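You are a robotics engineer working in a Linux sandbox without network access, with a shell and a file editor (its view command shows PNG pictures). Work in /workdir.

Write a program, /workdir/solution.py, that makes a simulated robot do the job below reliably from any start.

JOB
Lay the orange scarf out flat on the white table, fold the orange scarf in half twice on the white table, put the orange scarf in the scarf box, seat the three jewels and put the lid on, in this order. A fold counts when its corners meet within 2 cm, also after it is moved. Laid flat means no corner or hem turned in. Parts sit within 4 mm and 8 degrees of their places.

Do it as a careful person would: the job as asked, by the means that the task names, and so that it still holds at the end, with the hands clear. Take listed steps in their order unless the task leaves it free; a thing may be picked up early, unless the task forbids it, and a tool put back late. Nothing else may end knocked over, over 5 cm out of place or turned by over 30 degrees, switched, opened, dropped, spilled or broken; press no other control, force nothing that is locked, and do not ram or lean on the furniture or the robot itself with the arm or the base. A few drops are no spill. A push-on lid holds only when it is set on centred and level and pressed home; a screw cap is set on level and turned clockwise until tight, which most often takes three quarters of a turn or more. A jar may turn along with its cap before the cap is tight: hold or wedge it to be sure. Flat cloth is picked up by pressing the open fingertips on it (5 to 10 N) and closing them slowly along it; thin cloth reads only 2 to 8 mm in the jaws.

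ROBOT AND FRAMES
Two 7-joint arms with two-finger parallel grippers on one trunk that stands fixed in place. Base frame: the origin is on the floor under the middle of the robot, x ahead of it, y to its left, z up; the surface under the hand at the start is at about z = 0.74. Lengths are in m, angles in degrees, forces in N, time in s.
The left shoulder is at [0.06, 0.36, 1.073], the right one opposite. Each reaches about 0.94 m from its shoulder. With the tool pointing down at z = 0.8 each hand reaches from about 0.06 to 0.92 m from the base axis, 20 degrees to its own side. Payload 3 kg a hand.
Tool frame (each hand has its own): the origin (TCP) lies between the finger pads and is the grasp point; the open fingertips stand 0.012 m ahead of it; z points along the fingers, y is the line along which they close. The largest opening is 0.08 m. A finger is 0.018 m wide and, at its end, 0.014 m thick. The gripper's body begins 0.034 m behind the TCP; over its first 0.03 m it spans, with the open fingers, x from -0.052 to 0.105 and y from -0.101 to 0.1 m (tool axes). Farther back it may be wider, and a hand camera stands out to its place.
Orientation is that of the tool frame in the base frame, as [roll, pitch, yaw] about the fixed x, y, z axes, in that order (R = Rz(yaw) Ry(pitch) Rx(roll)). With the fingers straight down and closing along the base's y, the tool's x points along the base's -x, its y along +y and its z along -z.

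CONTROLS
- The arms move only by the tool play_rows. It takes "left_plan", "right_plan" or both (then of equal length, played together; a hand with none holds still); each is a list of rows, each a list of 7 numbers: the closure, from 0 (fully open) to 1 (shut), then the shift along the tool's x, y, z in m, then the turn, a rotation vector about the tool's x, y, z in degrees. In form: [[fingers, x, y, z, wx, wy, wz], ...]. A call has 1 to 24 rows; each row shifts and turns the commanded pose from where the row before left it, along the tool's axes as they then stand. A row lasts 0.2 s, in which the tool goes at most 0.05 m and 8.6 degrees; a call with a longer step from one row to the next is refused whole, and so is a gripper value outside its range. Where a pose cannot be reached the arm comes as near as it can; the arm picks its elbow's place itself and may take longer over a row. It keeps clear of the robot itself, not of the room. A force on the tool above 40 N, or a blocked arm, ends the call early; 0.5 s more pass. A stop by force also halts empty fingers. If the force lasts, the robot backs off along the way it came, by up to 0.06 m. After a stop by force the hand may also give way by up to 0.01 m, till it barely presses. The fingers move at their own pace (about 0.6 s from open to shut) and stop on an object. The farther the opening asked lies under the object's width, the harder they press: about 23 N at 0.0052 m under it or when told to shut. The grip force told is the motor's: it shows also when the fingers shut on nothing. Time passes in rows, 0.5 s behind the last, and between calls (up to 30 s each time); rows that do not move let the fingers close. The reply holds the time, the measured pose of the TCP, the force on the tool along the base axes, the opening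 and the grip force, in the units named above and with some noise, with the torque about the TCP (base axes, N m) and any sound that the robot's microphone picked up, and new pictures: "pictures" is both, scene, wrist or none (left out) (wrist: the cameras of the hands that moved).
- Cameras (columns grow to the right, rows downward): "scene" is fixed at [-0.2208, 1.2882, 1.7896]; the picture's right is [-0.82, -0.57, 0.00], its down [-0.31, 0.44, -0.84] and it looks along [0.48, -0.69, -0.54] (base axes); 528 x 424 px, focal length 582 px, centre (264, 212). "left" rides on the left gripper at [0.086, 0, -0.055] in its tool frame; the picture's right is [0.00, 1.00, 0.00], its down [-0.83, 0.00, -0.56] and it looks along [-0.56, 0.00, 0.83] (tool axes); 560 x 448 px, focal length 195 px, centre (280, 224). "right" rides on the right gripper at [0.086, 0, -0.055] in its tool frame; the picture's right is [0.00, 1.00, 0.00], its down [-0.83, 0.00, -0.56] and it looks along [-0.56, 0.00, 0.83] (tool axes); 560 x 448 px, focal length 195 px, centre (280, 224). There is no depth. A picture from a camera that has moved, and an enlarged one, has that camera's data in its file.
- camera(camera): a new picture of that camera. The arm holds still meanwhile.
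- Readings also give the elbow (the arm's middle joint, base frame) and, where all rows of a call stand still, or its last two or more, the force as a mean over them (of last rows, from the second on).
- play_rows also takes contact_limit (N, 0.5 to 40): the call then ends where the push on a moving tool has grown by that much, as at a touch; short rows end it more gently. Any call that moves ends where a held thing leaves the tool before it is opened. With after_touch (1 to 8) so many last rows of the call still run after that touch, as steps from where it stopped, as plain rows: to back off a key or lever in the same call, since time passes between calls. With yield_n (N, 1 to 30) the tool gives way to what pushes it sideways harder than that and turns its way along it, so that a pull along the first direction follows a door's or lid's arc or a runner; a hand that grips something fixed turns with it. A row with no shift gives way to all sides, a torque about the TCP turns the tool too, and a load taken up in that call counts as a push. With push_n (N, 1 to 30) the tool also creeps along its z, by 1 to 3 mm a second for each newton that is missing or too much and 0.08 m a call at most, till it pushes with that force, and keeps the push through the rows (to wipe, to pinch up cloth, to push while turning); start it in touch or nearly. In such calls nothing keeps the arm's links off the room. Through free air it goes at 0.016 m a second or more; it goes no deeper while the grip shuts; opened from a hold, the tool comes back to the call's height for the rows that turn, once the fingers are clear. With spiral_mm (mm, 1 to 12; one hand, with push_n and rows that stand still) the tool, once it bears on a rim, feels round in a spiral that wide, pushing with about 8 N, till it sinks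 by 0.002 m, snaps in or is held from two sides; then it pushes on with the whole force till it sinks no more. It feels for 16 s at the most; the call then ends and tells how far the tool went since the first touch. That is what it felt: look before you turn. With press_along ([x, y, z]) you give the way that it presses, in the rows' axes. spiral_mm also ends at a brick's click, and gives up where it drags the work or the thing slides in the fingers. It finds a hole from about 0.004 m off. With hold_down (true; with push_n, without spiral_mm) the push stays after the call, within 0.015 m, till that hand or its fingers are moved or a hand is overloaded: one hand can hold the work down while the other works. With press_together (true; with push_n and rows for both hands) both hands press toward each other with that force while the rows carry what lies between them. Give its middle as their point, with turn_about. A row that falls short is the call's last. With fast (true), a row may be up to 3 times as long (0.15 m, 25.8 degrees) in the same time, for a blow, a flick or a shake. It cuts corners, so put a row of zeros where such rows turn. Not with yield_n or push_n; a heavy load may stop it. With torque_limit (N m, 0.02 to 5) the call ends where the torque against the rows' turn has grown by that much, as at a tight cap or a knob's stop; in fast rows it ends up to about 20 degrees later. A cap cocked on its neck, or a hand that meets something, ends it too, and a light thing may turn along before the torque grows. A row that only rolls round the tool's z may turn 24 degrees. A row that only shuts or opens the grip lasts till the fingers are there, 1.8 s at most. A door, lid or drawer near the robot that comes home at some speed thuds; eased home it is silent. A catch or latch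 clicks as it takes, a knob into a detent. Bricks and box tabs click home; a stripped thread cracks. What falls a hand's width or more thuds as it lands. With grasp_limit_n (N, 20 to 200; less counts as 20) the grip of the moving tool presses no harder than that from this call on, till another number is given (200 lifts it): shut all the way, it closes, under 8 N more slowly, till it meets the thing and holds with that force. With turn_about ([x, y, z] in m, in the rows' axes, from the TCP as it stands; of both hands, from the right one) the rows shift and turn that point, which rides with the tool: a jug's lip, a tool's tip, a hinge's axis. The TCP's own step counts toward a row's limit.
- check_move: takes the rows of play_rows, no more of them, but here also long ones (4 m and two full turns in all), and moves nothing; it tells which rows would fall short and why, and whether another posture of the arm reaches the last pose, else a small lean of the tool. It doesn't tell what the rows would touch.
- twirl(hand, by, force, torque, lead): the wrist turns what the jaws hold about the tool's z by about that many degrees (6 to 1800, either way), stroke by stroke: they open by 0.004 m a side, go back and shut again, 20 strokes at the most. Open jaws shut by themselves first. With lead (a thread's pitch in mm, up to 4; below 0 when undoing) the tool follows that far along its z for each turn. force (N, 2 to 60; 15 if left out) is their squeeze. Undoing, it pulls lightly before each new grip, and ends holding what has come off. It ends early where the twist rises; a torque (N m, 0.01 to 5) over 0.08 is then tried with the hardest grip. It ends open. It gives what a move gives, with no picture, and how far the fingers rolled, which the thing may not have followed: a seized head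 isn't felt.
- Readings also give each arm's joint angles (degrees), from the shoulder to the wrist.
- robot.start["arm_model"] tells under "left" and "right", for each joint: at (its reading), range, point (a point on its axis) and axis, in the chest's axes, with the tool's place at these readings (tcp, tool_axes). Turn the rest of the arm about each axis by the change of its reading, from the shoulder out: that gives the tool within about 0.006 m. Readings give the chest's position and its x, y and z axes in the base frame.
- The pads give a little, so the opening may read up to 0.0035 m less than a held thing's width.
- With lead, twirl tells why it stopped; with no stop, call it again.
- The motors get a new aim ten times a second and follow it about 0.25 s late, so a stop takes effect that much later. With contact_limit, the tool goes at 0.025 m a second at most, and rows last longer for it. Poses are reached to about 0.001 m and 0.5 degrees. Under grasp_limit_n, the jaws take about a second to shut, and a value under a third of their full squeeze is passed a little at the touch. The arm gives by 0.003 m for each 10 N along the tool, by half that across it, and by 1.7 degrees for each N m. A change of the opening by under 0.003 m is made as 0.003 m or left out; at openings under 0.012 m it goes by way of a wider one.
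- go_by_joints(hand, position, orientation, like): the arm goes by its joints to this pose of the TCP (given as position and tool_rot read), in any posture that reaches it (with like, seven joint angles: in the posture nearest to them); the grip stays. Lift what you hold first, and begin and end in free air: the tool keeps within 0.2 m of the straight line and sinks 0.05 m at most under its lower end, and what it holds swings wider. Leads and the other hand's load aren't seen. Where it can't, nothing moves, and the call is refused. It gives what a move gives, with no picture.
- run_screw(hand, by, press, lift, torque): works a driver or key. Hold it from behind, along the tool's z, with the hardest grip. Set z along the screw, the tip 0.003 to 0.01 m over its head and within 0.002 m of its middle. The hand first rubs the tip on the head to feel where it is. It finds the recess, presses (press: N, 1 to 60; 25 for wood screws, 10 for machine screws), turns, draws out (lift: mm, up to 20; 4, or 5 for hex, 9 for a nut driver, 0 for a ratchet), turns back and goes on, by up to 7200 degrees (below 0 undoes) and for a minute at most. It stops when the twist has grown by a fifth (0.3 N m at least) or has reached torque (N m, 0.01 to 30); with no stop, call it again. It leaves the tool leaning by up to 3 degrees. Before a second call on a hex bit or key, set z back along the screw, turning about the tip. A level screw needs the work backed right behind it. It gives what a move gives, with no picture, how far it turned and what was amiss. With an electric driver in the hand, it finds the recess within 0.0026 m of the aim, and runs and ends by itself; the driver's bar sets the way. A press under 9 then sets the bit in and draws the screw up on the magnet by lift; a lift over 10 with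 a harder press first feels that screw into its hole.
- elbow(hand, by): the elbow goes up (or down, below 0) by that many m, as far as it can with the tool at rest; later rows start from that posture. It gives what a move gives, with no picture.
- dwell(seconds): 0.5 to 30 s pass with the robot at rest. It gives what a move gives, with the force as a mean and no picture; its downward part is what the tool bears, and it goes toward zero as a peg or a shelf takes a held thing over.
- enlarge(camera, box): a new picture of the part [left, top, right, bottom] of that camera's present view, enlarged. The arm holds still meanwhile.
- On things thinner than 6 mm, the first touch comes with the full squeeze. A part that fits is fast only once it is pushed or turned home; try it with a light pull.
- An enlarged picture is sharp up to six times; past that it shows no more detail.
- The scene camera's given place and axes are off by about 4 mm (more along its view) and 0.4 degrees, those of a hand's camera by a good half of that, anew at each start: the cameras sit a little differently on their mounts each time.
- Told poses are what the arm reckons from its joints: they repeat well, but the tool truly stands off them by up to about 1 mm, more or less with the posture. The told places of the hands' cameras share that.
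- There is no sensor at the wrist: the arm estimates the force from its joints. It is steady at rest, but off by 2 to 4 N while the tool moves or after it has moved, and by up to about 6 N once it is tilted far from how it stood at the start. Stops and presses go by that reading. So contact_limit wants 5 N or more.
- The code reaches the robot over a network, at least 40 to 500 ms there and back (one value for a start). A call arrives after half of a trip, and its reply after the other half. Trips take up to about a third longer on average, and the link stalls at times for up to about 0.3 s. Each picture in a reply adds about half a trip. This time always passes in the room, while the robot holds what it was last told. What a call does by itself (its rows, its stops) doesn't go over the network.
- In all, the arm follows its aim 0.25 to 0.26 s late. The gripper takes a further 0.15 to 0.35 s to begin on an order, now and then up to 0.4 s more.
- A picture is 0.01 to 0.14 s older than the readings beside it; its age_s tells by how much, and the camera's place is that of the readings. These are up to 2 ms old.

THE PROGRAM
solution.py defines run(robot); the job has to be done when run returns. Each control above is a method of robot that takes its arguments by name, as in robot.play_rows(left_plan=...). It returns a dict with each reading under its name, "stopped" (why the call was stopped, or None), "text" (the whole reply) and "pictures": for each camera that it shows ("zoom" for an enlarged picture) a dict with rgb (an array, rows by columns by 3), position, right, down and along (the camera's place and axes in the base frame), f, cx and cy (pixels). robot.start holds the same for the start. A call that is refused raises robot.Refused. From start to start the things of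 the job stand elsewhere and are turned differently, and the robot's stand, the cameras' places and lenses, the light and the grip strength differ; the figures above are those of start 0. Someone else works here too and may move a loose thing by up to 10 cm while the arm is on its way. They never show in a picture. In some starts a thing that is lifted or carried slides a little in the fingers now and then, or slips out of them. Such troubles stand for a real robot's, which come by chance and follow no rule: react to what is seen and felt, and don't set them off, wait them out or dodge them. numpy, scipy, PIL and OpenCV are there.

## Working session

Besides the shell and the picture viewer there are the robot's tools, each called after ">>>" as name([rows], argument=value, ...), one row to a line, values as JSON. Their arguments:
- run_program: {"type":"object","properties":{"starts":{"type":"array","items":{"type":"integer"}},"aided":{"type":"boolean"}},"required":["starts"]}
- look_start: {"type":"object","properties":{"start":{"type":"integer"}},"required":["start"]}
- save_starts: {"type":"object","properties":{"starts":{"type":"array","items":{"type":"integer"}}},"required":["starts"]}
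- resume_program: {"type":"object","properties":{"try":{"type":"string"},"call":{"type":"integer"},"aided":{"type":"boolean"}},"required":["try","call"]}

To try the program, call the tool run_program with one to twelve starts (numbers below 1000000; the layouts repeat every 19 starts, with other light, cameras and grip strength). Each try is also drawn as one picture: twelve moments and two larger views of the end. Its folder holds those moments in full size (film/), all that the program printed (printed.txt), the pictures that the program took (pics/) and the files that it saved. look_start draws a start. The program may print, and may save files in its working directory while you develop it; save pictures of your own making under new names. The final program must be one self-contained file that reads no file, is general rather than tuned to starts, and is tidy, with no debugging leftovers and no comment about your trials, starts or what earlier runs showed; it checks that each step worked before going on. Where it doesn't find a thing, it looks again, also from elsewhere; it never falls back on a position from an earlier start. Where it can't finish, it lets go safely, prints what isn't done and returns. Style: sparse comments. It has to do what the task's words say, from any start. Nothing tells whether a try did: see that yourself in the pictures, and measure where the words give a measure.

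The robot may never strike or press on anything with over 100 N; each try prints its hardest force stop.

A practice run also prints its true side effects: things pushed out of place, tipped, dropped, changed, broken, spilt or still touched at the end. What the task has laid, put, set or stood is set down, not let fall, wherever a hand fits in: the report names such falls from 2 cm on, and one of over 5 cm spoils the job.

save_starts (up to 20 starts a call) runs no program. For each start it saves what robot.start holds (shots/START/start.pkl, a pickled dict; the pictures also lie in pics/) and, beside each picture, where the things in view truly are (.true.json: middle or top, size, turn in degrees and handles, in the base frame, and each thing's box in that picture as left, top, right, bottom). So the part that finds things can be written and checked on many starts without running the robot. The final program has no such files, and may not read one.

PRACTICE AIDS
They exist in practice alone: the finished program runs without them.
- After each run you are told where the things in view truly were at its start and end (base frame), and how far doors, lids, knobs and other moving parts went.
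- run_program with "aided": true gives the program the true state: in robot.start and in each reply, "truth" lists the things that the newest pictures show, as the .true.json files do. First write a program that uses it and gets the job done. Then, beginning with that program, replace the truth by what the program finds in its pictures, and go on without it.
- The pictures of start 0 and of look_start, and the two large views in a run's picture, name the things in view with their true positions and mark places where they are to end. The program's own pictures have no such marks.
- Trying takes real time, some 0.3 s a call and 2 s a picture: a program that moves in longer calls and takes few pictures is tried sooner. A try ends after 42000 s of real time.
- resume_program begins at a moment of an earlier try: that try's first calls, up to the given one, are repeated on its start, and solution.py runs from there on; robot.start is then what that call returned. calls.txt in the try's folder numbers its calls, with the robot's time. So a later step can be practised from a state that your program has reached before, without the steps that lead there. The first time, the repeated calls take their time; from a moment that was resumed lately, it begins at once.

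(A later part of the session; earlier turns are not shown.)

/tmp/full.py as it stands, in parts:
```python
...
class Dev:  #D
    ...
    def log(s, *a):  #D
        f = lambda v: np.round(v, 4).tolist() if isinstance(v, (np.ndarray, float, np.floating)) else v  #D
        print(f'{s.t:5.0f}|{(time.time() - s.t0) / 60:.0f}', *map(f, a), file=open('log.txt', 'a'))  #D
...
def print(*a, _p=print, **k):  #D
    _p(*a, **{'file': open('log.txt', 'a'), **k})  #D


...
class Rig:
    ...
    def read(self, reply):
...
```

View /workdir/pics/a.png

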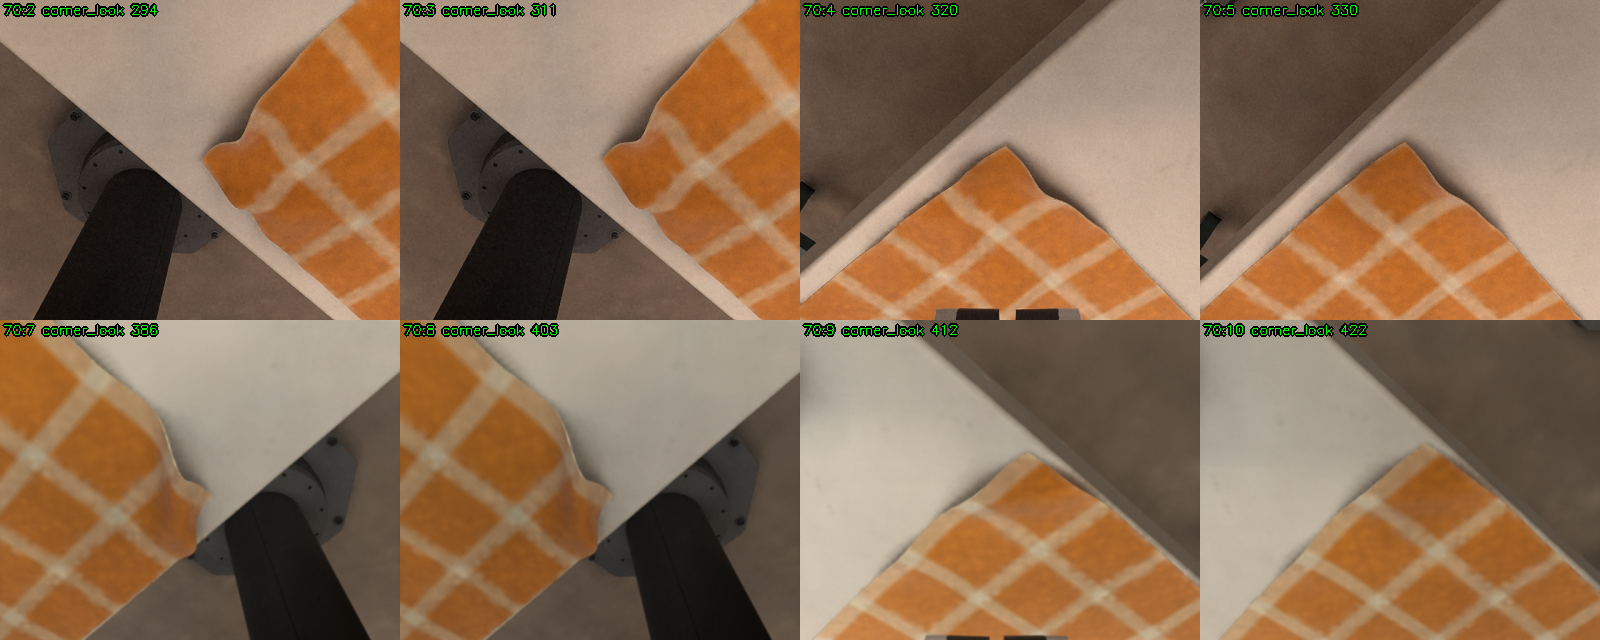

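```bash
cd /workdir; cat > dev/ap5.py <<'E'
# ap5.py runs: apex pinch width against the outcome
import sys,re,glob,numpy as np
rows=[]
for run in sys.argv[1:]:
    for d in sorted(glob.glob(f'/workdir/runs/{run}_start*'),key=lambda d:int(d.split('start')[-1])):
        try: L=open(d+'/log.txt').read().split('\n')
        except: continue
        st=None
        for l in L:
            if ' apex ' in l: st=dict(sep=eval(l.split(' d ')[-1])[0],k=d.split('/')[-1])
            elif st and ' pinched ' in l: st['w']=float(re.search(r"'left': ([\d.]+)",l)[1]) if "'left'" in l else None
            elif st and ' taut ' in l: st['w2']=float(re.search(r"'left': ([\d.]+)",l)[1]); st['t']=float(l.split()[4])
            elif st and ' watch ' in l:
                if 'w2' in st: rows.append((st['w'] or 0,st['w2'],st['sep'],float(l.split()[2]),eval(l.split(' d ')[-1])[0],st['t'],st['k']))
                st=None
for name,f in (('double',lambda r:r[4]<70),('single',lambda r:r[4]>=70 and r[3]>.65),('other',lambda r:r[4]>=70 and r[3]<=.65)):
    print(name,' '.join(f'{r[0]*1e4:.0f}/{r[1]*1e4:.0f}:{r[2]}' for r in sorted(rows) if f(r)))
E
python3 dev/ap5.py 031 032 033 034 039 040 041
```

```text
double 20/20:19 21/21:12 21/21:51 22/22:35 22/22:53 22/22:141 23/23:26 24/24:13 24/24:20 24/24:24 24/24:29 25/25:33 25/25:46 26/26:13 26/26:28 27/25:24 27/27:14 27/27:24 28/28:34 29/29:20 29/31:8 32/24:24 32/32:17 33/33:18 34/34:21 36/32:24 37/37:44 47/47:33
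single 18/18:36 18/18:47 19/18:120 19/19:40 19/19:68 19/20:53 20/17:116 20/20:50 20/20:53 20/20:73 20/20:86 20/20:91 20/20:136 20/20:144 20/20:154 20/20:161 20/24:62 21/21:107 22/22:34 22/22:38 22/22:42 22/22:98 22/22:109 22/22:119 23/22:42 23/23:47 23/23:47 24/20:2 24/20:22 24/24:34 24/24:55 24/24:55 25/25:22 25/25:109 26/26:124 26/34:130 27/25:52 28/28:144 32/23:27
other 17/17:41 19/19:43 21/21:62 22/22:149 24/24:128
```

```bash
cd /workdir; python3 dev/s.py 040 108 '.' 220 | sed -n '8,40p' | cut -c1-200 | grep -v -E 'close|grip|set down|calib' | head -16; grep -h -E "TROUBLE.*(slipped|left the tool)" runs/03[1-4]*/log.txt runs/039*/log.txt runs/04*/log.txt | sed -E 's/\{.*//; s/stopped in row [0-9]+ //; s/^ *[0-9]+\|?[0-9]* //' | sed "s/'run', //; s/'fold_and_pack', //" | cut -c1-150 | sort | uniq -c | sort -rn | head -20; ls -d runs/03[1-4]* runs/039* runs/040* runs/041* | wc -l
```

```text
57|3 watch .257 sides [311,112,300,114] miss [7,15,21,48] -11 .21 d [77,96,114,240,256,267]
57|3 tip [.5914,-.1396] 22.794
73|7 pinched {L: .0025} .19 d [78,95,114,220,244,259]
85|11 survey .4205 [.685,.045] box [.7028,.3802] 19.8923 ([.704,.38,.763],20.0,0) lid [.7211,-.3182] 38.1098 ([.723,-.319,.761],-142.0,0) {round brooch: [.498,.523],square brooch: [.494,-.36],ring: [.
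90|12 lid [.7217,-.3183] 38.0825 ([.723,-.319,.761],-142.0,0)
123|21 trail [.468,-.0167] 42.7012 .2983 .33 d [64,148,164,291,306,439]
135|24 pinched {R: .0007} .32 d [63,133,148,290,306,421]
Trying again: the scarf slipped from the fingers.
138|26 TROUBLE the scarf slipped from the fingers [lay_flat,open_out,lay_triangle,stretch,haul] {L: [.62,.203,1.098,-.1,.1,.0],R: [.622,-.215,1.1,.2,-.1,-.1]} {L: .0022,R: .0004}
144|27 swing R [-90,-29,93,107,30,73,-6] [1,-13,1,137,0,56,2]
168|31 survey .4205 [.685,.045] box [.7048,.3804] 20.2047 ([.704,.38,.763],20.0,0) lid [.7219,-.3776] -89.8586 ([.723,-.378,.761],-90.0,0) {square brooch: [.494,-.361],ring: [.47,-.285],round brooch: 
171|31 watch .202 sides [268,167,150,89] miss [14,22,0,5] -20 .19 d [41,102,112,195,209,238]
171|31 tip [.6056,.1364] -47.2137
187|33 pinched {L: .0076} .19 d [41,102,112,190,203,231]
193|35 [stopped in row 10 (L hand): the held thing L the tool]
Trying again: stopped in row 10 (L hand): the held thing L the tool.
      6 TROUBLE (left hand): the held thing left the tool; the commanded pose is now the measured one ['clear_with_left', 'move', 'take_jewel', 'grip', 'play'
      5 TROUBLE (left hand): the held thing left the tool; the commanded pose is now the measured one ['clear_with_left', 'move', 'set_down', 'carry', 'play']
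      3 TROUBLE (right hand): the held thing left the tool; the commanded pose is now the measured one ['clear_with_right', 'move', 'set_down', 'carry', 'play
      2 TROUBLE the scarf slipped from the fingers ['lay_flat', 'lay_again', 'grip_overhang', 'haul'] 
      2 TROUBLE (right hand): the held thing left the tool; the commanded pose is now the measured one ['seat', 'bring_to_left', 'move', 'take_jewel', 'grip',
      2 TROUBLE (right hand): the held thing left the tool; the commanded pose is now the measured one ['clear_with_right', 'move', 'take_lid', 'grip', 'play'
      2 TROUBLE (left hand): the held thing left the tool; the commanded pose is now the measured one ['seat', 'take_jewel', 'grip', 'play'] 
      2 TROUBLE (left hand): the held thing left the tool; the commanded pose is now the measured one ['seat', 'insert', 'carry', 'play'] 
      1 TROUBLE the scarf slipped from the fingers ['lay_flat', 'open_out', 'lay_triangle', 'stretch', 'haul'] 
      1 TROUBLE the scarf slipped from the fingers ['fold', 'grip_overhang', 'haul'] 
      1 TROUBLE (right hand): the held thing left the tool; the commanded pose is now the measured one ['seat', 'bring_to_left', 'move', 'set_down', 'carry', 
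      1 TROUBLE (right hand): the held thing left the tool; the commanded pose is now the measured one ['close_box', 'bring_to_left', 'move', 'take_lid', 'gri
      1 TROUBLE (right hand): the held thing left the tool; the commanded pose is now the measured one ['clear_with_right', 'move', 'take_jewel', 'grip', 'pla
      1 TROUBLE (left hand): the held thing left the tool; the commanded pose is now the measured one ['lay_flat', 'open_out', 'take_trailing_corner', 'haul',
      1 TROUBLE (left hand): the held thing left the tool; the commanded pose is now the measured one ['close_box', 'take_lid', 'grip', 'play'] 
      1 TROUBLE (left hand): the held thing left the tool; the commanded pose is now the measured one ['clear_with_left', 'move', 'set_down', 'lower', 'play']
69
```

```bash
cd /workdir; cat > dev/pk.py <<'E'
import sys,re,glob
rows=[]
for run in sys.argv[1:]:
    for d in sorted(glob.glob(f'/workdir/runs/{run}_start*')):
        try: L=open(d+'/log.txt').read().split('\n')
        except: continue
        st=None; first=True
        for l in L:
            if ' tip ' in l: st={'f':first}; first=False
            elif st is not None and ' pinched ' in l and 'w' not in st: st['w']=float(re.search(r"'left': ([\d.]+)",l)[1])
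            elif st is not None and ' taut ' in l and 't' not in st: st['t']=float(l.split()[4]); st['w2']=float(re.search(r"'left': ([\d.]+)",l)[1])
            elif st is not None and ' apex ' in l: st['sep']=eval(l.split(' d ')[-1])[0]; rows.append(st); st=None
print(' '.join(f"{r['w']*1e4:.0f}/{r['w2']*1e4:.0f}:{r['t']*1e3:.0f}:{r['sep']}{'*'*r['f']}" for r in sorted(rows,key=lambda r:r['t'])))
E
python3 dev/pk.py 032 034 040 041; python3 dev/s.py 040 108 'L the tool|TROUBLE' 330 | sed -n 3,6p | cut -c1-330
```

```text
29/26:209:59 19/22:294:43* 29/31:309:141* 27/27:316:62* 25/29:326:24 29/29:328:52* 24/20:331:25 22/22:334:144* 20/20:334:124* 20/20:339:136 24/27:346:100* 28/32:347:136* 32/32:353:42* 19/19:354:162* 23/24:355:120 22/24:357:143* 35/38:359:27 24/24:360:33* 18/18:365:104* 24/28:370:92* 22/22:372:79* 22/27:373:62* 26/29:375:118* 20/20:376:144* 22/22:378:98* 19/19:378:28 31/34:379:109 20/22:380:112* 26/28:385:47* 26/27:397:144 23/26:397:20 80/19:401:107 21/23:404:47* 21/32:404:24 27/38:407:33* 32/29:411:24* 34/38:411:41* 36/40:412:47* 37/35:412:49* 20/24:413:2* 25/25:414:50* 24/28:415:114 24/27:416:14* 24/26:417:34* 21/24:417:40* 22/26:420:53* 29/26:420:26* 20/20:424:119 25/31:425:44* 24/24:426:55 22/22:427:20 28/28:431:26 30/30:431:109 22/25:432:91 26/26:432:35 36/36:433:24* 22/22:435:53 29/31:435:18 22/22:435:161* 95/23:436:21 27/29:437:33* 86/27:439:12* 23/23:454:33 23/22:455:73 25/28:455:29 20/26:456:44 22/22:456:40 22/22:457:13 29/33:457:12 22/22:457:53* 22/22:457:8 22/31:457:22 22/27:458:130 26/38:458:53 21/23:458:52 26/26:458:17 22/23:458:42 27/29:458:55 19/19:458:60 28/28:458:22* 22/30:458:46 20/20:459:53 22/24:459:9 21/21:459:29 20/32:459:34* 22/26:459:28 29/29:459:19 75/78:459:38* 21/22:460:86 112/113:460:33* 20/27:460:154 14/14:460:36 25/28:460:34*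 19/19:460:68
193|35 TROUBLE stopped in row 10 (L hand): the held thing L the tool [lay_flat,open_out,take_trailing_corner,haul,play] {L: [.36,-.12,1.11,-49.9,.1,.2],R: [.361,-.599,1.051,.1,.2,-.1]} {L: .0,R: .0799}
208|36 TROUBLE the scarf is not where it was [watch,outline] {L: [.54,-.005,1.13,.099,-.3,.2],R: [.36,-.599,1.051,.1,.2,-.1]} {L: .0799,R: .0799}
...
```

```bash
cd /workdir; python3 dev/s.py 041 111,114,126 'scooped|TROUBLE|joints|slid|far |placed|top |K' 250 9 | cut -c1-250 | grep -v ' hung ' | tail -48
```

```text
342|74 slid [.4023,-.0943] T [[.769,.087,.741],[.773,-.257,.743],[.423,-.272,.741],[.415,.084,.74]] 1.0 d [344,350,354,356,494,498]
362|76 joints [[42,28,6,143,-125,52,80],[14,23,11,160,-141,59,87]] [[-1.0,.5,-.1],[.1,1.4,.4]]
364|76 scooped {L: .0017,R: .0} [[.4181,.0705,.7447],[.4164,-.2606,.7418]] T [[.767,.088,.741],[.772,-.256,.743],[.422,-.272,.741],[.414,.083,.748]] 1.0 d [344,350,353,355,493,498]
366|77 TROUBLE the scarf slipped from the fingers [lay_flat,lay_again,grip_overhang,haul] {L: [.414,.072,.774,-90.3,.0,54.5],R: [.412,-.259,.776,78.441,-.173,-54.7]} {L: .0017,R: .0}
== 114
402|100 slid [.4018,-.0569] T [[.756,.094,.741],[.404,.118,.744],[.403,-.227,.727],[.736,-.247,.741]] .94 d [333,341,345,352,477,493]
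423|101 joints [[20,29,23,148,-132,59,77],[29,23,3,157,-144,56,89]] [[-1.8,2.5,1.0],[.1,-.9,-.6]]
425|101 scooped {L: .0018,R: .0018} [[.4165,.1046,.7419],[.4177,-.2158,.7436]] T [[.756,.094,.741],[.405,.119,.75],[.399,-.226,.756],[.736,-.247,.741]] .95 d [337,341,345,352,479,493]
467|107 slid [.4018,-.0569] T [[.755,.11,.741],[.4,.118,.737],[.403,-.232,.731],[.746,-.237,.741]] .97 d [343,347,350,355,490,495]
486|108 joints [[21,29,23,148,-132,59,77],[26,23,5,157,-144,57,88]] [[-1.7,1.3,-.4],[-.1,.0,-.2]]
487|109 scooped {L: .0018,R: .0018} [[.4183,.1039,.7444],[.4179,-.2199,.7444]] T [[.754,.11,.741],[.403,.117,.755],[.402,-.231,.755],[.745,-.237,.741]] .97 d [343,347,348,351,490,492]
493|110 top [[11,-1,20,151,-90,16,28],[13,-8,0,158,-109,10,34]]
493|110 far L [.654,.096] [.6555,.1067] T [[.65,.107,.741],[.429,.117,.915],[.429,-.232,.914],[.636,-.234,.741]] .64 d [269,281,341,349,440,443]
493|110 far R [.6364,-.2317] [.6435,-.2349] T [[.65,.107,.741],[.429,.117,.915],[.429,-.231,.915],[.636,-.234,.741]] .64 d [270,281,341,348,439,443]
497|111 far L [.648,.0987] [.6513,.1079] T [[.65,.107,.741],[.556,.111,.856],[.547,-.234,.854],[.636,-.234,.741]] .5 d [143,148,341,345,372,373]
497|111 far R [.6364,-.2295] [.6418,-.2338] T [[.65,.107,.741],[.556,.111,.856],[.547,-.234,.854],[.636,-.234,.741]] .5 d [143,148,341,345,372,373]
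500|112 placed [[.6257,.0965,.7617],[.6152,-.222,.7615]] [[2,58,26,76,-11,76,-61],[8,47,4,91,0,71,-78]] T [[.65,.107,.741],[.635,.109,.779],[.624,-.233,.778],[.636,-.234,.741]] .5 d [38,40,341,342,342,345]
537|116 slid [.577,.0] T [[.43,.119,.741],[.43,.119,.747],[.746,.086,.752],[.748,.089,.741]] .48 d [6,11,317,317,319,319]
558|117 joints [[51,26,-7,149,-148,49,90],[33,29,14,143,-141,53,77]] [[.0,1.5,1.4],[-.1,-.2,.0]]
560|117 scooped {L: .0,R: .0022} [[.4151,.1045,.7416],[.4172,-.0424,.7446]] T [[.427,.119,.741],[.426,.119,.747],[.747,.086,.752],[.749,.089,.741]] .48 d [6,11,321,322,323,324]
563|118 TROUBLE the scarf slipped from the fingers [fold,grip_overhang,haul] {L: [.412,.107,.777,-103.572,.523,54.999],R: [.411,-.047,.773,103.72,.344,-54.5]} {L: .0,R: .0022}
== 126
306|69 TROUBLE the second corner was not pinched [lay_flat,open_out,take_apex] {L: [.54,-.04,1.1,.1,.0,.0],R: [.431,-.328,.781,.1,.0,-.1]} {L: .08,R: .0038}
451|100 slid [.3505,-.1388] T [[.694,-.316,.743],[.351,-.313,.739],[.352,.036,.727],[.695,.02,.741]] .94 d [336,343,343,349,478,491]
468|101 joints [[42,30,16,142,-115,58,76],[17,22,13,164,-121,62,93]] [[2.0,1.7,-.9],[.0,2.2,-1.1]]
470|101 scooped {L: .0019,R: .0019} [[.3655,.0228,.744],[.3622,-.3024,.7435]] T [[.693,-.316,.743],[.351,-.309,.748],[.348,.032,.756],[.694,.019,.741]] .95 d [335,341,342,346,474,490]
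511|107 slid [.3505,-.1388] T [[.699,-.317,.745],[.35,-.313,.742],[.351,.035,.731],[.701,.019,.741]] .96 d [336,348,349,350,483,495]
530|108 joints [[54,29,6,142,-114,53,79],[17,23,13,164,-121,63,93]] [[-.7,1.8,-.9],[.3,1.7,-1.7]]
532|109 scooped {L: .0019,R: .0019} [[.3675,.0216,.7449],[.362,-.3016,.7431]] T [[.697,-.318,.745],[.351,-.311,.747],[.353,.032,.755],[.699,.019,.741]] .96 d [337,343,346,346,479,490]
537|109 top [[41,4,0,142,-77,23,23],[4,-13,3,163,-88,20,31]]
537|109 far L [.631,.0176] [.6375,.0242] T [[.64,-.308,.745],[.43,-.312,.905],[.431,.033,.916],[.627,.024,.741]] .58 d [262,264,332,345,422,434]
537|109 far R [.6353,-.3069] [.6435,-.3148] T [[.64,-.308,.745],[.43,-.312,.905],[.43,.033,.916],[.627,.024,.741]] .58 d [263,264,332,345,422,435]
541|110 far L [.6258,.0222] [.6328,.0244] T [[.64,-.308,.745],[.543,-.316,.845],[.543,.027,.855],[.627,.024,.741]] .5 d [139,141,332,343,365,365]
541|110 far R [.6336,-.3093] [.6399,-.3143] T [[.64,-.308,.745],[.543,-.316,.845],[.543,.027,.855],[.627,.024,.741]] .5 d [139,141,332,343,365,365]
544|111 placed [[.6062,.0153,.7618],[.6119,-.3046,.7625]] [[16,59,16,70,0,77,-60],[7,45,2,94,-13,72,-77]] T [[.641,-.308,.745],[.617,-.316,.771],[.616,.026,.778],[.627,.025,.741]] .49 d [36,38,333,336,342,342]
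583|116 slid [.5269,-.0288] T [[.696,.059,.743],[.702,.047,.741],[.356,.055,.735],[.369,.052,.726]] .5 d [13,16,327,333,340,346]
603|117 joints [[51,27,4,147,-134,52,83],[50,24,0,155,-143,55,89]] [[-.3,2.0,-.2],[1.7,1.2,-1.8]]
604|117 scooped {L: .0016,R: .0022} [[.3634,.0399,.7423],[.3635,-.1054,.7437]] T [[.696,.059,.743],[.701,.047,.741],[.355,.056,.751],[.368,.054,.725]] .5 d [13,29,328,333,341,346]
610|118 top [[39,4,-4,144,-96,11,23],[36,0,-9,149,-109,8,30]]
610|118 far L [.6368,.0452] [.6445,.0528] T [[.634,.055,.743],[.641,.043,.741],[.437,.056,.912],[.443,-.117,.764]] .32 d [14,227,255,257,259,266]
610|118 far R [.6689,-.1076] [.6705,-.1152] T [[.634,.055,.743],[.641,.043,.741],[.436,.056,.912],[.426,-.121,.764]] .32 d [14,230,260,267,271,273]
613|119 far L [.6322,.0531] [.6421,.0535] T [[.634,.055,.743],[.641,.043,.741],[.55,.05,.849],[.467,-.123,.746]] .29 d [14,135,141,217,240,244]
613|119 far R [.6591,-.1086] [.6612,-.1149] T [[.634,.055,.743],[.641,.043,.741],[.55,.05,.849],[.467,-.123,.746]] .29 d [14,135,141,217,240,244]
616|119 placed [[.6155,.0377,.7623],[.6347,-.1018,.7622]] [[10,55,18,79,7,68,-67],[7,54,14,80,8,71,-72]] T [[.634,.055,.741],[.643,.044,.741],[.622,.054,.772],[.503,-.123,.752]] .25 d [14,33,38,214,218,221]
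646|122 slid [.4627,-.0688] T [[.345,-.068,.736],[.348,-.054,.736],[.341,-.069,.738],[.566,-.068,.752]] .26 d [4,14,16,219,221,225]
660|123 joints [[62,34,3,128,-103,51,70]] [[-.2,.3,.7]]
661|124 scooped {L: .0029,R: .08} [[.3682,-.0694,.7454]] T [[.348,-.07,.759],[.351,-.056,.758],[.345,-.071,.763],[.562,-.067,.752]] .25 d [5,14,16,211,214,217]
687|127 TROUBLE the scarf does not lie well in the box [run,fold_and_pack] {L: [.686,.213,1.001,11.099,-.2,.2],R: [.361,-.6,1.047,.101,.2,.2]} {L: .0797,R: .08}
```

```bash
cd /workdir; for r in 032 033 034 041; do for d in runs/${r}_start*; do s=$(grep -h ' scooped ' $d/log.txt 2>/dev/null | sed -E "s/.*'left': ([0-9.]+), 'right': ([0-9.]+).*\]\] ([0-9.]+) d .*/\1 \2 \3/" | awk '{printf "%s%d/%d ", ($3>.8?"":($3>.4?"H":"Q")), $1*1e4+.5, ($2>.02?0:$2*1e4+.5)}'); [ -n "$s" ] && echo "${d#runs/} $s"; done; done | sed 's/_start/:/'
```

```text
032:60 16/16 H797/25 
032:64 17/17 
032:68 H22/31 
033:0 Q0/0 Q800/0 
033:11 Q0/0 Q796/0 
033:13 Q0/0 Q775/0 
033:14 Q0/0 Q801/0 
033:17 Q0/0 Q778/0 
033:5 Q0/0 Q796/0 
033:7 Q0/0 Q777/0 
033:8 Q0/0 Q780/0 
034:69 16/19 H800/24 
034:70 16/16 20/16 20/16 H780/24 
034:71 17/17 H799/22 
034:72 18/20 H775/30 
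034:73 17/17 H779/20 17/17 H779/27 
034:75 20/20 18/27 20/20 20/73 20/22 20/20 20/20 20/43 20/20 
034:76 18/25 H778/27 
034:77 19/20 31/20 H779/24 
034:78 18/18 H781/23 
034:79 23/26 23/17 20/17 20/17 20/17 H798/26 
034:80 111/25 H46/36 H65/57 H21/0 
041:111 17/20 17/0 
041:112 16/16 16/16 H96/24 Q36/0 
041:113 19/19 H19/24 Q36/0 
041:114 18/18 18/18 H0/22 
041:115 19/22 22/22 22/22 19/22 19/19 H25/28 Q59/0 
041:116 18/18 18/18 18/18 H20/24 Q38/0 
041:117 24/32 98/21 
041:118 17/21 17/20 18/22 17/21 17/22 18/21 
041:119 87/15 19/19 19/19 19/19 19/19 19/19 
041:122 17/20 17/17 17/17 H26/23 Q38/0 
041:123 18/16 18/18 H21/23 Q37/0 
041:126 19/19 19/19 H16/22 Q29/0 
```

```bash
cd /workdir; python3 dev/s.py 041 111,114 ' watch | slid |K' 200 9 | cut -c1-200 | grep -B2 -A1 -E '^(342|537)\|.* watch'; python3 dev/s.py 041 112,113,115,116,122,123 ' watch .2[456]|scooped.*R: .08| in |packed|K' 200 9 | grep -v -E '^(6|7|8|9|10|11|12)[0-9]\|' | sed -E 's/sides.* T /T /; s/packed.* T /packed /' | cut -c1-170
```

```text
279|64 slid [.4023,-.0943] T [[.75,.079,.741],[.751,-.257,.743],[.403,-.269,.732],[.401,.082,.732]] 1.0 d [336,348,349,351,487,491]
326|72 watch 1.034 sides [352,356,355,356] miss [1,0,12,5] 1 T [[.801,.083,.741],[.799,-.26,.743],[.449,-.27,.741],[.447,.086,.741]] 1.0 d [343,350,354,356,493,498]
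342|74 watch 1.022 sides [353,357,355,347] miss [0,0,12,5] 1 T [[.769,.087,.741],[.773,-.257,.743],[.423,-.272,.741],[.415,.084,.74]] 1.0 d [344,350,354,356,494,498]
342|74 slid [.4023,-.0943] T [[.769,.087,.741],[.773,-.257,.743],[.423,-.272,.741],[.415,.084,.74]] 1.0 d [344,350,354,356,494,498]
--
467|107 slid [.4018,-.0569] T [[.755,.11,.741],[.4,.118,.737],[.403,-.232,.731],[.746,-.237,.741]] .97 d [343,347,350,355,490,495]
513|113 watch .502 sides [356,172,344,177] miss [9,4,0,0] -2 T [[.65,.109,.741],[.65,.109,.748],[.636,-.234,.752],[.639,-.236,.741]] .5 d [7,11,343,343,345,345]
537|116 watch .476 sides [175,332,176,329] miss [0,7,13,0] -5 T [[.43,.119,.741],[.43,.119,.747],[.746,.086,.752],[.748,.089,.741]] .48 d [6,11,317,317,319,319]
537|116 slid [.577,.0] T [[.43,.119,.741],[.43,.119,.747],[.746,.086,.752],[.748,.089,.741]] .48 d [6,11,317,317,319,319]
== 112
538|101 in [.6658,.3287,.793] T [[.656,.338,.819],[.657,.333,.813],[.656,.336,.814],[.661,.34,.81]] .24 d [3,5,7,7,8,10]
547|102 packed [[.629,.359,.746],[.634,.349,.754],[.626,.356,.745],[.637,.36,.746]] .25 d [4,8,11,13,13,13]
568|104 [the L tool went since the first touch: [.0008,-.0008,-.0059],stopped in row 3 (L hand): it sank and bears again,or is held from two sides]
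== 113
389|80 in [.4977,.3015,.7922] T [[.483,.3,.822],[.491,.289,.816],[.485,.298,.817],[.485,.302,.814]] .24 d [5,5,8,10,14,14]
400|81 packed [[.448,.288,.747],[.464,.276,.758],[.448,.286,.745],[.451,.293,.746]] .26 d [2,5,7,22,22,24]
== 115
221|46 [stopped in row 7 (L hand): force 40 N]
222|46 [stopped in row 1 (L hand): force 40 N]
250|57 [stopped in row 10 (R hand): the held thing L the tool]
732|131 in [.6182,.3277,.7931] T [[.601,.324,.825],[.607,.322,.822],[.605,.322,.819],[.603,.326,.819]] .23 d [3,4,6,6,7,7]
741|132 packed [[.575,.3,.749],[.585,.3,.754],[.577,.295,.745],[.574,.303,.748]] .25 d [3,6,9,11,12,13]
== 116
639|130 in [.6286,.3504,.7932] T [[.616,.347,.82],[.614,.353,.821],[.614,.351,.82],[.623,.346,.804]] .24 d [2,4,6,17,19,20]
646|131 packed [[.583,.348,.756],[.579,.352,.756],[.578,.349,.755],[.593,.344,.745]] .26 d [3,5,5,15,18,19]
== 122
277|68 [stopped in row 6 (L hand): force 40 N]
654|134 in [.6349,.5184,.7914] T [[.623,.52,.813],[.626,.522,.812],[.625,.525,.816],[.631,.53,.811]] .24 d [3,5,6,9,9,12]
662|134 packed [[.59,.535,.745],[.606,.527,.758],[.599,.537,.755],[.6,.545,.745]] .26 d [12,12,13,14,22,23]
792|141 [stopped in row 7 (R hand): the held thing L the tool]
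Trying again: stopped in row 7 (R hand): the held thing L the tool.
792|141 TROUBLE stopped in row 7 (R hand): the held thing L the tool [run,seat,bring_to_L,move,set_down,carry,play] {L: [.361,.599,1.049,-.2,-.1,.0],R: [.55,-.091,.823,59
822|142 [stopped in row 8 (L hand): the held thing L the tool]
Trying again: stopped in row 8 (L hand): the held thing L the tool.
822|142 TROUBLE stopped in row 8 (L hand): the held thing L the tool [run,seat,insert,carry,play] {L: [.624,.138,.822,-57.6,.1,.0],R: [.359,-.599,1.051,.2,-.1,.0]} {L: .0
== 123
458|95 in [.5337,.4439,.7926] T [[.528,.457,.818],[.525,.451,.817],[.528,.456,.817],[.536,.459,.809]] .24 d [1,5,6,11,12,15]
467|96 packed [[.508,.479,.747],[.508,.471,.752],[.501,.482,.745],[.517,.479,.746]] .26 d [7,9,9,13,14,16]
604|109 [stopped in row 15 (L hand): the held thing L the tool]
Trying again: stopped in row 15 (L hand): the held thing L the tool.
604|109 TROUBLE stopped in row 15 (L hand): the held thing L the tool [run,seat,insert,carry,play] {L: [.687,.231,.82,-13.3,.0,-.4],R: [.363,-.601,1.05,.399,.1,-.3]} {L: 
```

```bash
cd /workdir; python3 dev/s.py 041 115 '.' 170 9 | grep -E '^2(1[2-9]|2[0-9]|3[0-9]|4[0-9]|5[0-9])\|'; python3 dev/s.py 041 122 '.' 170 9 | grep -E '^2(69|7[0-9]|8[0-9])\|';  python3 dev/s.py 041 119 '.' 260 9 | grep -E '^3(3[2-9]|4[0-9]|5[0-9])\|' | head -9; python3 dev/s.py 041 116 '.' 200 9 | grep -E '^(6[5-9][0-9]|7[0-5][0-9])\|' | grep -v -E 'swing|survey'; python3 dev/s.py 041 112,122 'missed|grip (ring|square)|close (ring|square)' 170 9 | head -14
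```

```text
212|45 watch .512 sides [529,199,212,227] miss [41,0,1,2] 40 .5 d [31,314,315,325,343,485]
212|45 tip [.4404,.2433] -34.9857
221|46 [stopped in row 7 (L hand): force 40 N]
222|46 [stopped in row 1 (L hand): force 40 N]
226|48 pinched {L: .0022} .48 d [30,314,315,324,342,475]
242|54 trail [.585,-.0832] 88.8356 .1814 .29 d [35,163,185,266,276,430]
250|57 [stopped in row 10 (R hand): the held thing L the tool]
253|58 pinched {R: .0025} .29 d [32,151,174,265,276,407]
257|60 taut .42 .46 .4571 {L: .0031,R: .0025}
269|65 watch .329 sides [216,142,288,252] miss [3,19,54,21] -21 .34 d [44,105,145,148,183,224]
269|65 tip [.4365,.0664] -53.1947
277|68 [stopped in row 6 (L hand): force 40 N]
283|70 pinched {L: .0035} .33 d [43,124,158,192,219,261]
332|78 watch .337 sides [322,120,182,240] miss [24,9,7,13] 0 .34 d [29,97,125,238,244,283]
332|78 tip [.4609,-.2929] -136.0566
352|81 pinched {L: .0028} .32 d [30,98,126,246,252,290]
354|82 [L hand OOR: row 5 (row 5: the arm is stretched; short by .009 m and .0 degrees)]
354|82 TROUBLE a hand did not reach its pose [lay_flat,open_out,pick_up,haul,play] {L: [.534,-.292,.892,-136.1,.1,.1],R: [.361,-.598,1.05,-.001,-.1,.3]} {L: .0028,R: .08}
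359|84 [L hand OOR: row 2 (row 2: the arm is stretched; short by .047 m and .0 degrees)]
650|131 close ring [.4436,.4757] .0 ([.444,.475,.752],-127.0,0)
656|132 grip ring .0272 [.4434,.4755,.7649,2.0,-.2,.0] ([.444,.475,.752],-127.0,0)
664|132 insert ring [.5633,.3949] [.5636,.3945,.7807,-40.6991,-.5,-.1] .0133 ([.564,.394,.768],-169.0,0) ([.689,.376,.763],49.0,0)
673|133 pressed ring .0027 ([.564,.394,.768],-169.0,0) ([.689,.376,.763],49.0,0)
673|133 TROUBLE the ring is not seated [run,seat] {L: [.563,.395,.82,-40.6,-.4,.0],R: [.363,-.6,1.051,.2,.0,.2]} {L: .0024,R: .08}
692|134 close ring [.5643,.3942] .0 ([.564,.394,.768],-169.0,0)
699|134 grip ring .0254 [.5644,.3947,.7841,-11.2003,.1,-.2] ([.564,.395,.768],-169.0,0)
707|134 set down ring [.4438,.401]
710|135 box [.6894,.3761] 49.324 ([.689,.376,.763],49.0,0)
712|135 close ring [.4434,.4018] 45.0 ([.444,.402,.752],-169.0,0)
718|135 grip ring .0254 [.4434,.4019,.7654,-8.8,.0,-.0] ([.444,.402,.752],-168.0,0)
728|136 insert ring [.5631,.3949] [.5636,.3955,.7813,-40.7003,-.1,.2] .0127 ([.564,.395,.768],160.0,0) ([.689,.376,.763],49.0,0)
737|137 pressed ring .0002 ([.564,.395,.768],160.0,0) ([.689,.376,.763],49.0,0)
742|137 close round brooch [.49,-.3097] .0 ([.49,-.31,.749],-172.0,0)
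748|137 grip round brooch .0366 [.4902,-.31,.7595,21.6014,.2,.4] ([.49,-.31,.749],-173.0,0)
759|138 set down round brooch [.5188,-.004]
== 112
69|3 close ring [.4862,-.2165] .0 ([.487,-.216,.752],30.0,0)
77|3 grip ring .0 [.4862,-.2159,.7643,-68.4998,.1,.1] ([.514,-.301,.752],32.0,0)
Trying again: the ring was missed.
77|3 TROUBLE the ring was missed [clear_with_L,move,take_jewel,grip] {L: [.486,-.216,.764,-68.5,.1,.1],R: [.36,-.598,1.05,.0,-.1,-.1]} {L: .0,R: .08}
98|4 close ring [.513,-.3022] 45.0 ([.514,-.301,.752],32.0,0)
106|5 grip ring .0264 [.5139,-.3018,.7651,-70.742,7.8042,1.8824] ([.515,-.301,.752],34.0,1)
552|102 close ring [.5018,.272] 45.0 ([.502,.272,.752],44.0,0)
558|102 grip ring .0256 [.5023,.2715,.7651,-26.7275,7.9,-.1981] ([.502,.273,.752],43.0,0)
613|107 close square brooch [.4952,-.4827] -18.435 ([.496,-.482,.749],162.0,0)
618|107 grip square brooch .0268 [.4952,-.4828,.7603,-18.7,.0,.2] ([.496,-.482,.749],161.0,0)
644|109 close square brooch [.5751,.0015] -18.4351 ([.575,.002,.749],-19.0,0)
651|109 grip square brooch .0268 [.5745,.0016,.76,-18.0998,.1,.1] ([.575,.002,.749],-18.0,0)
== 122
```

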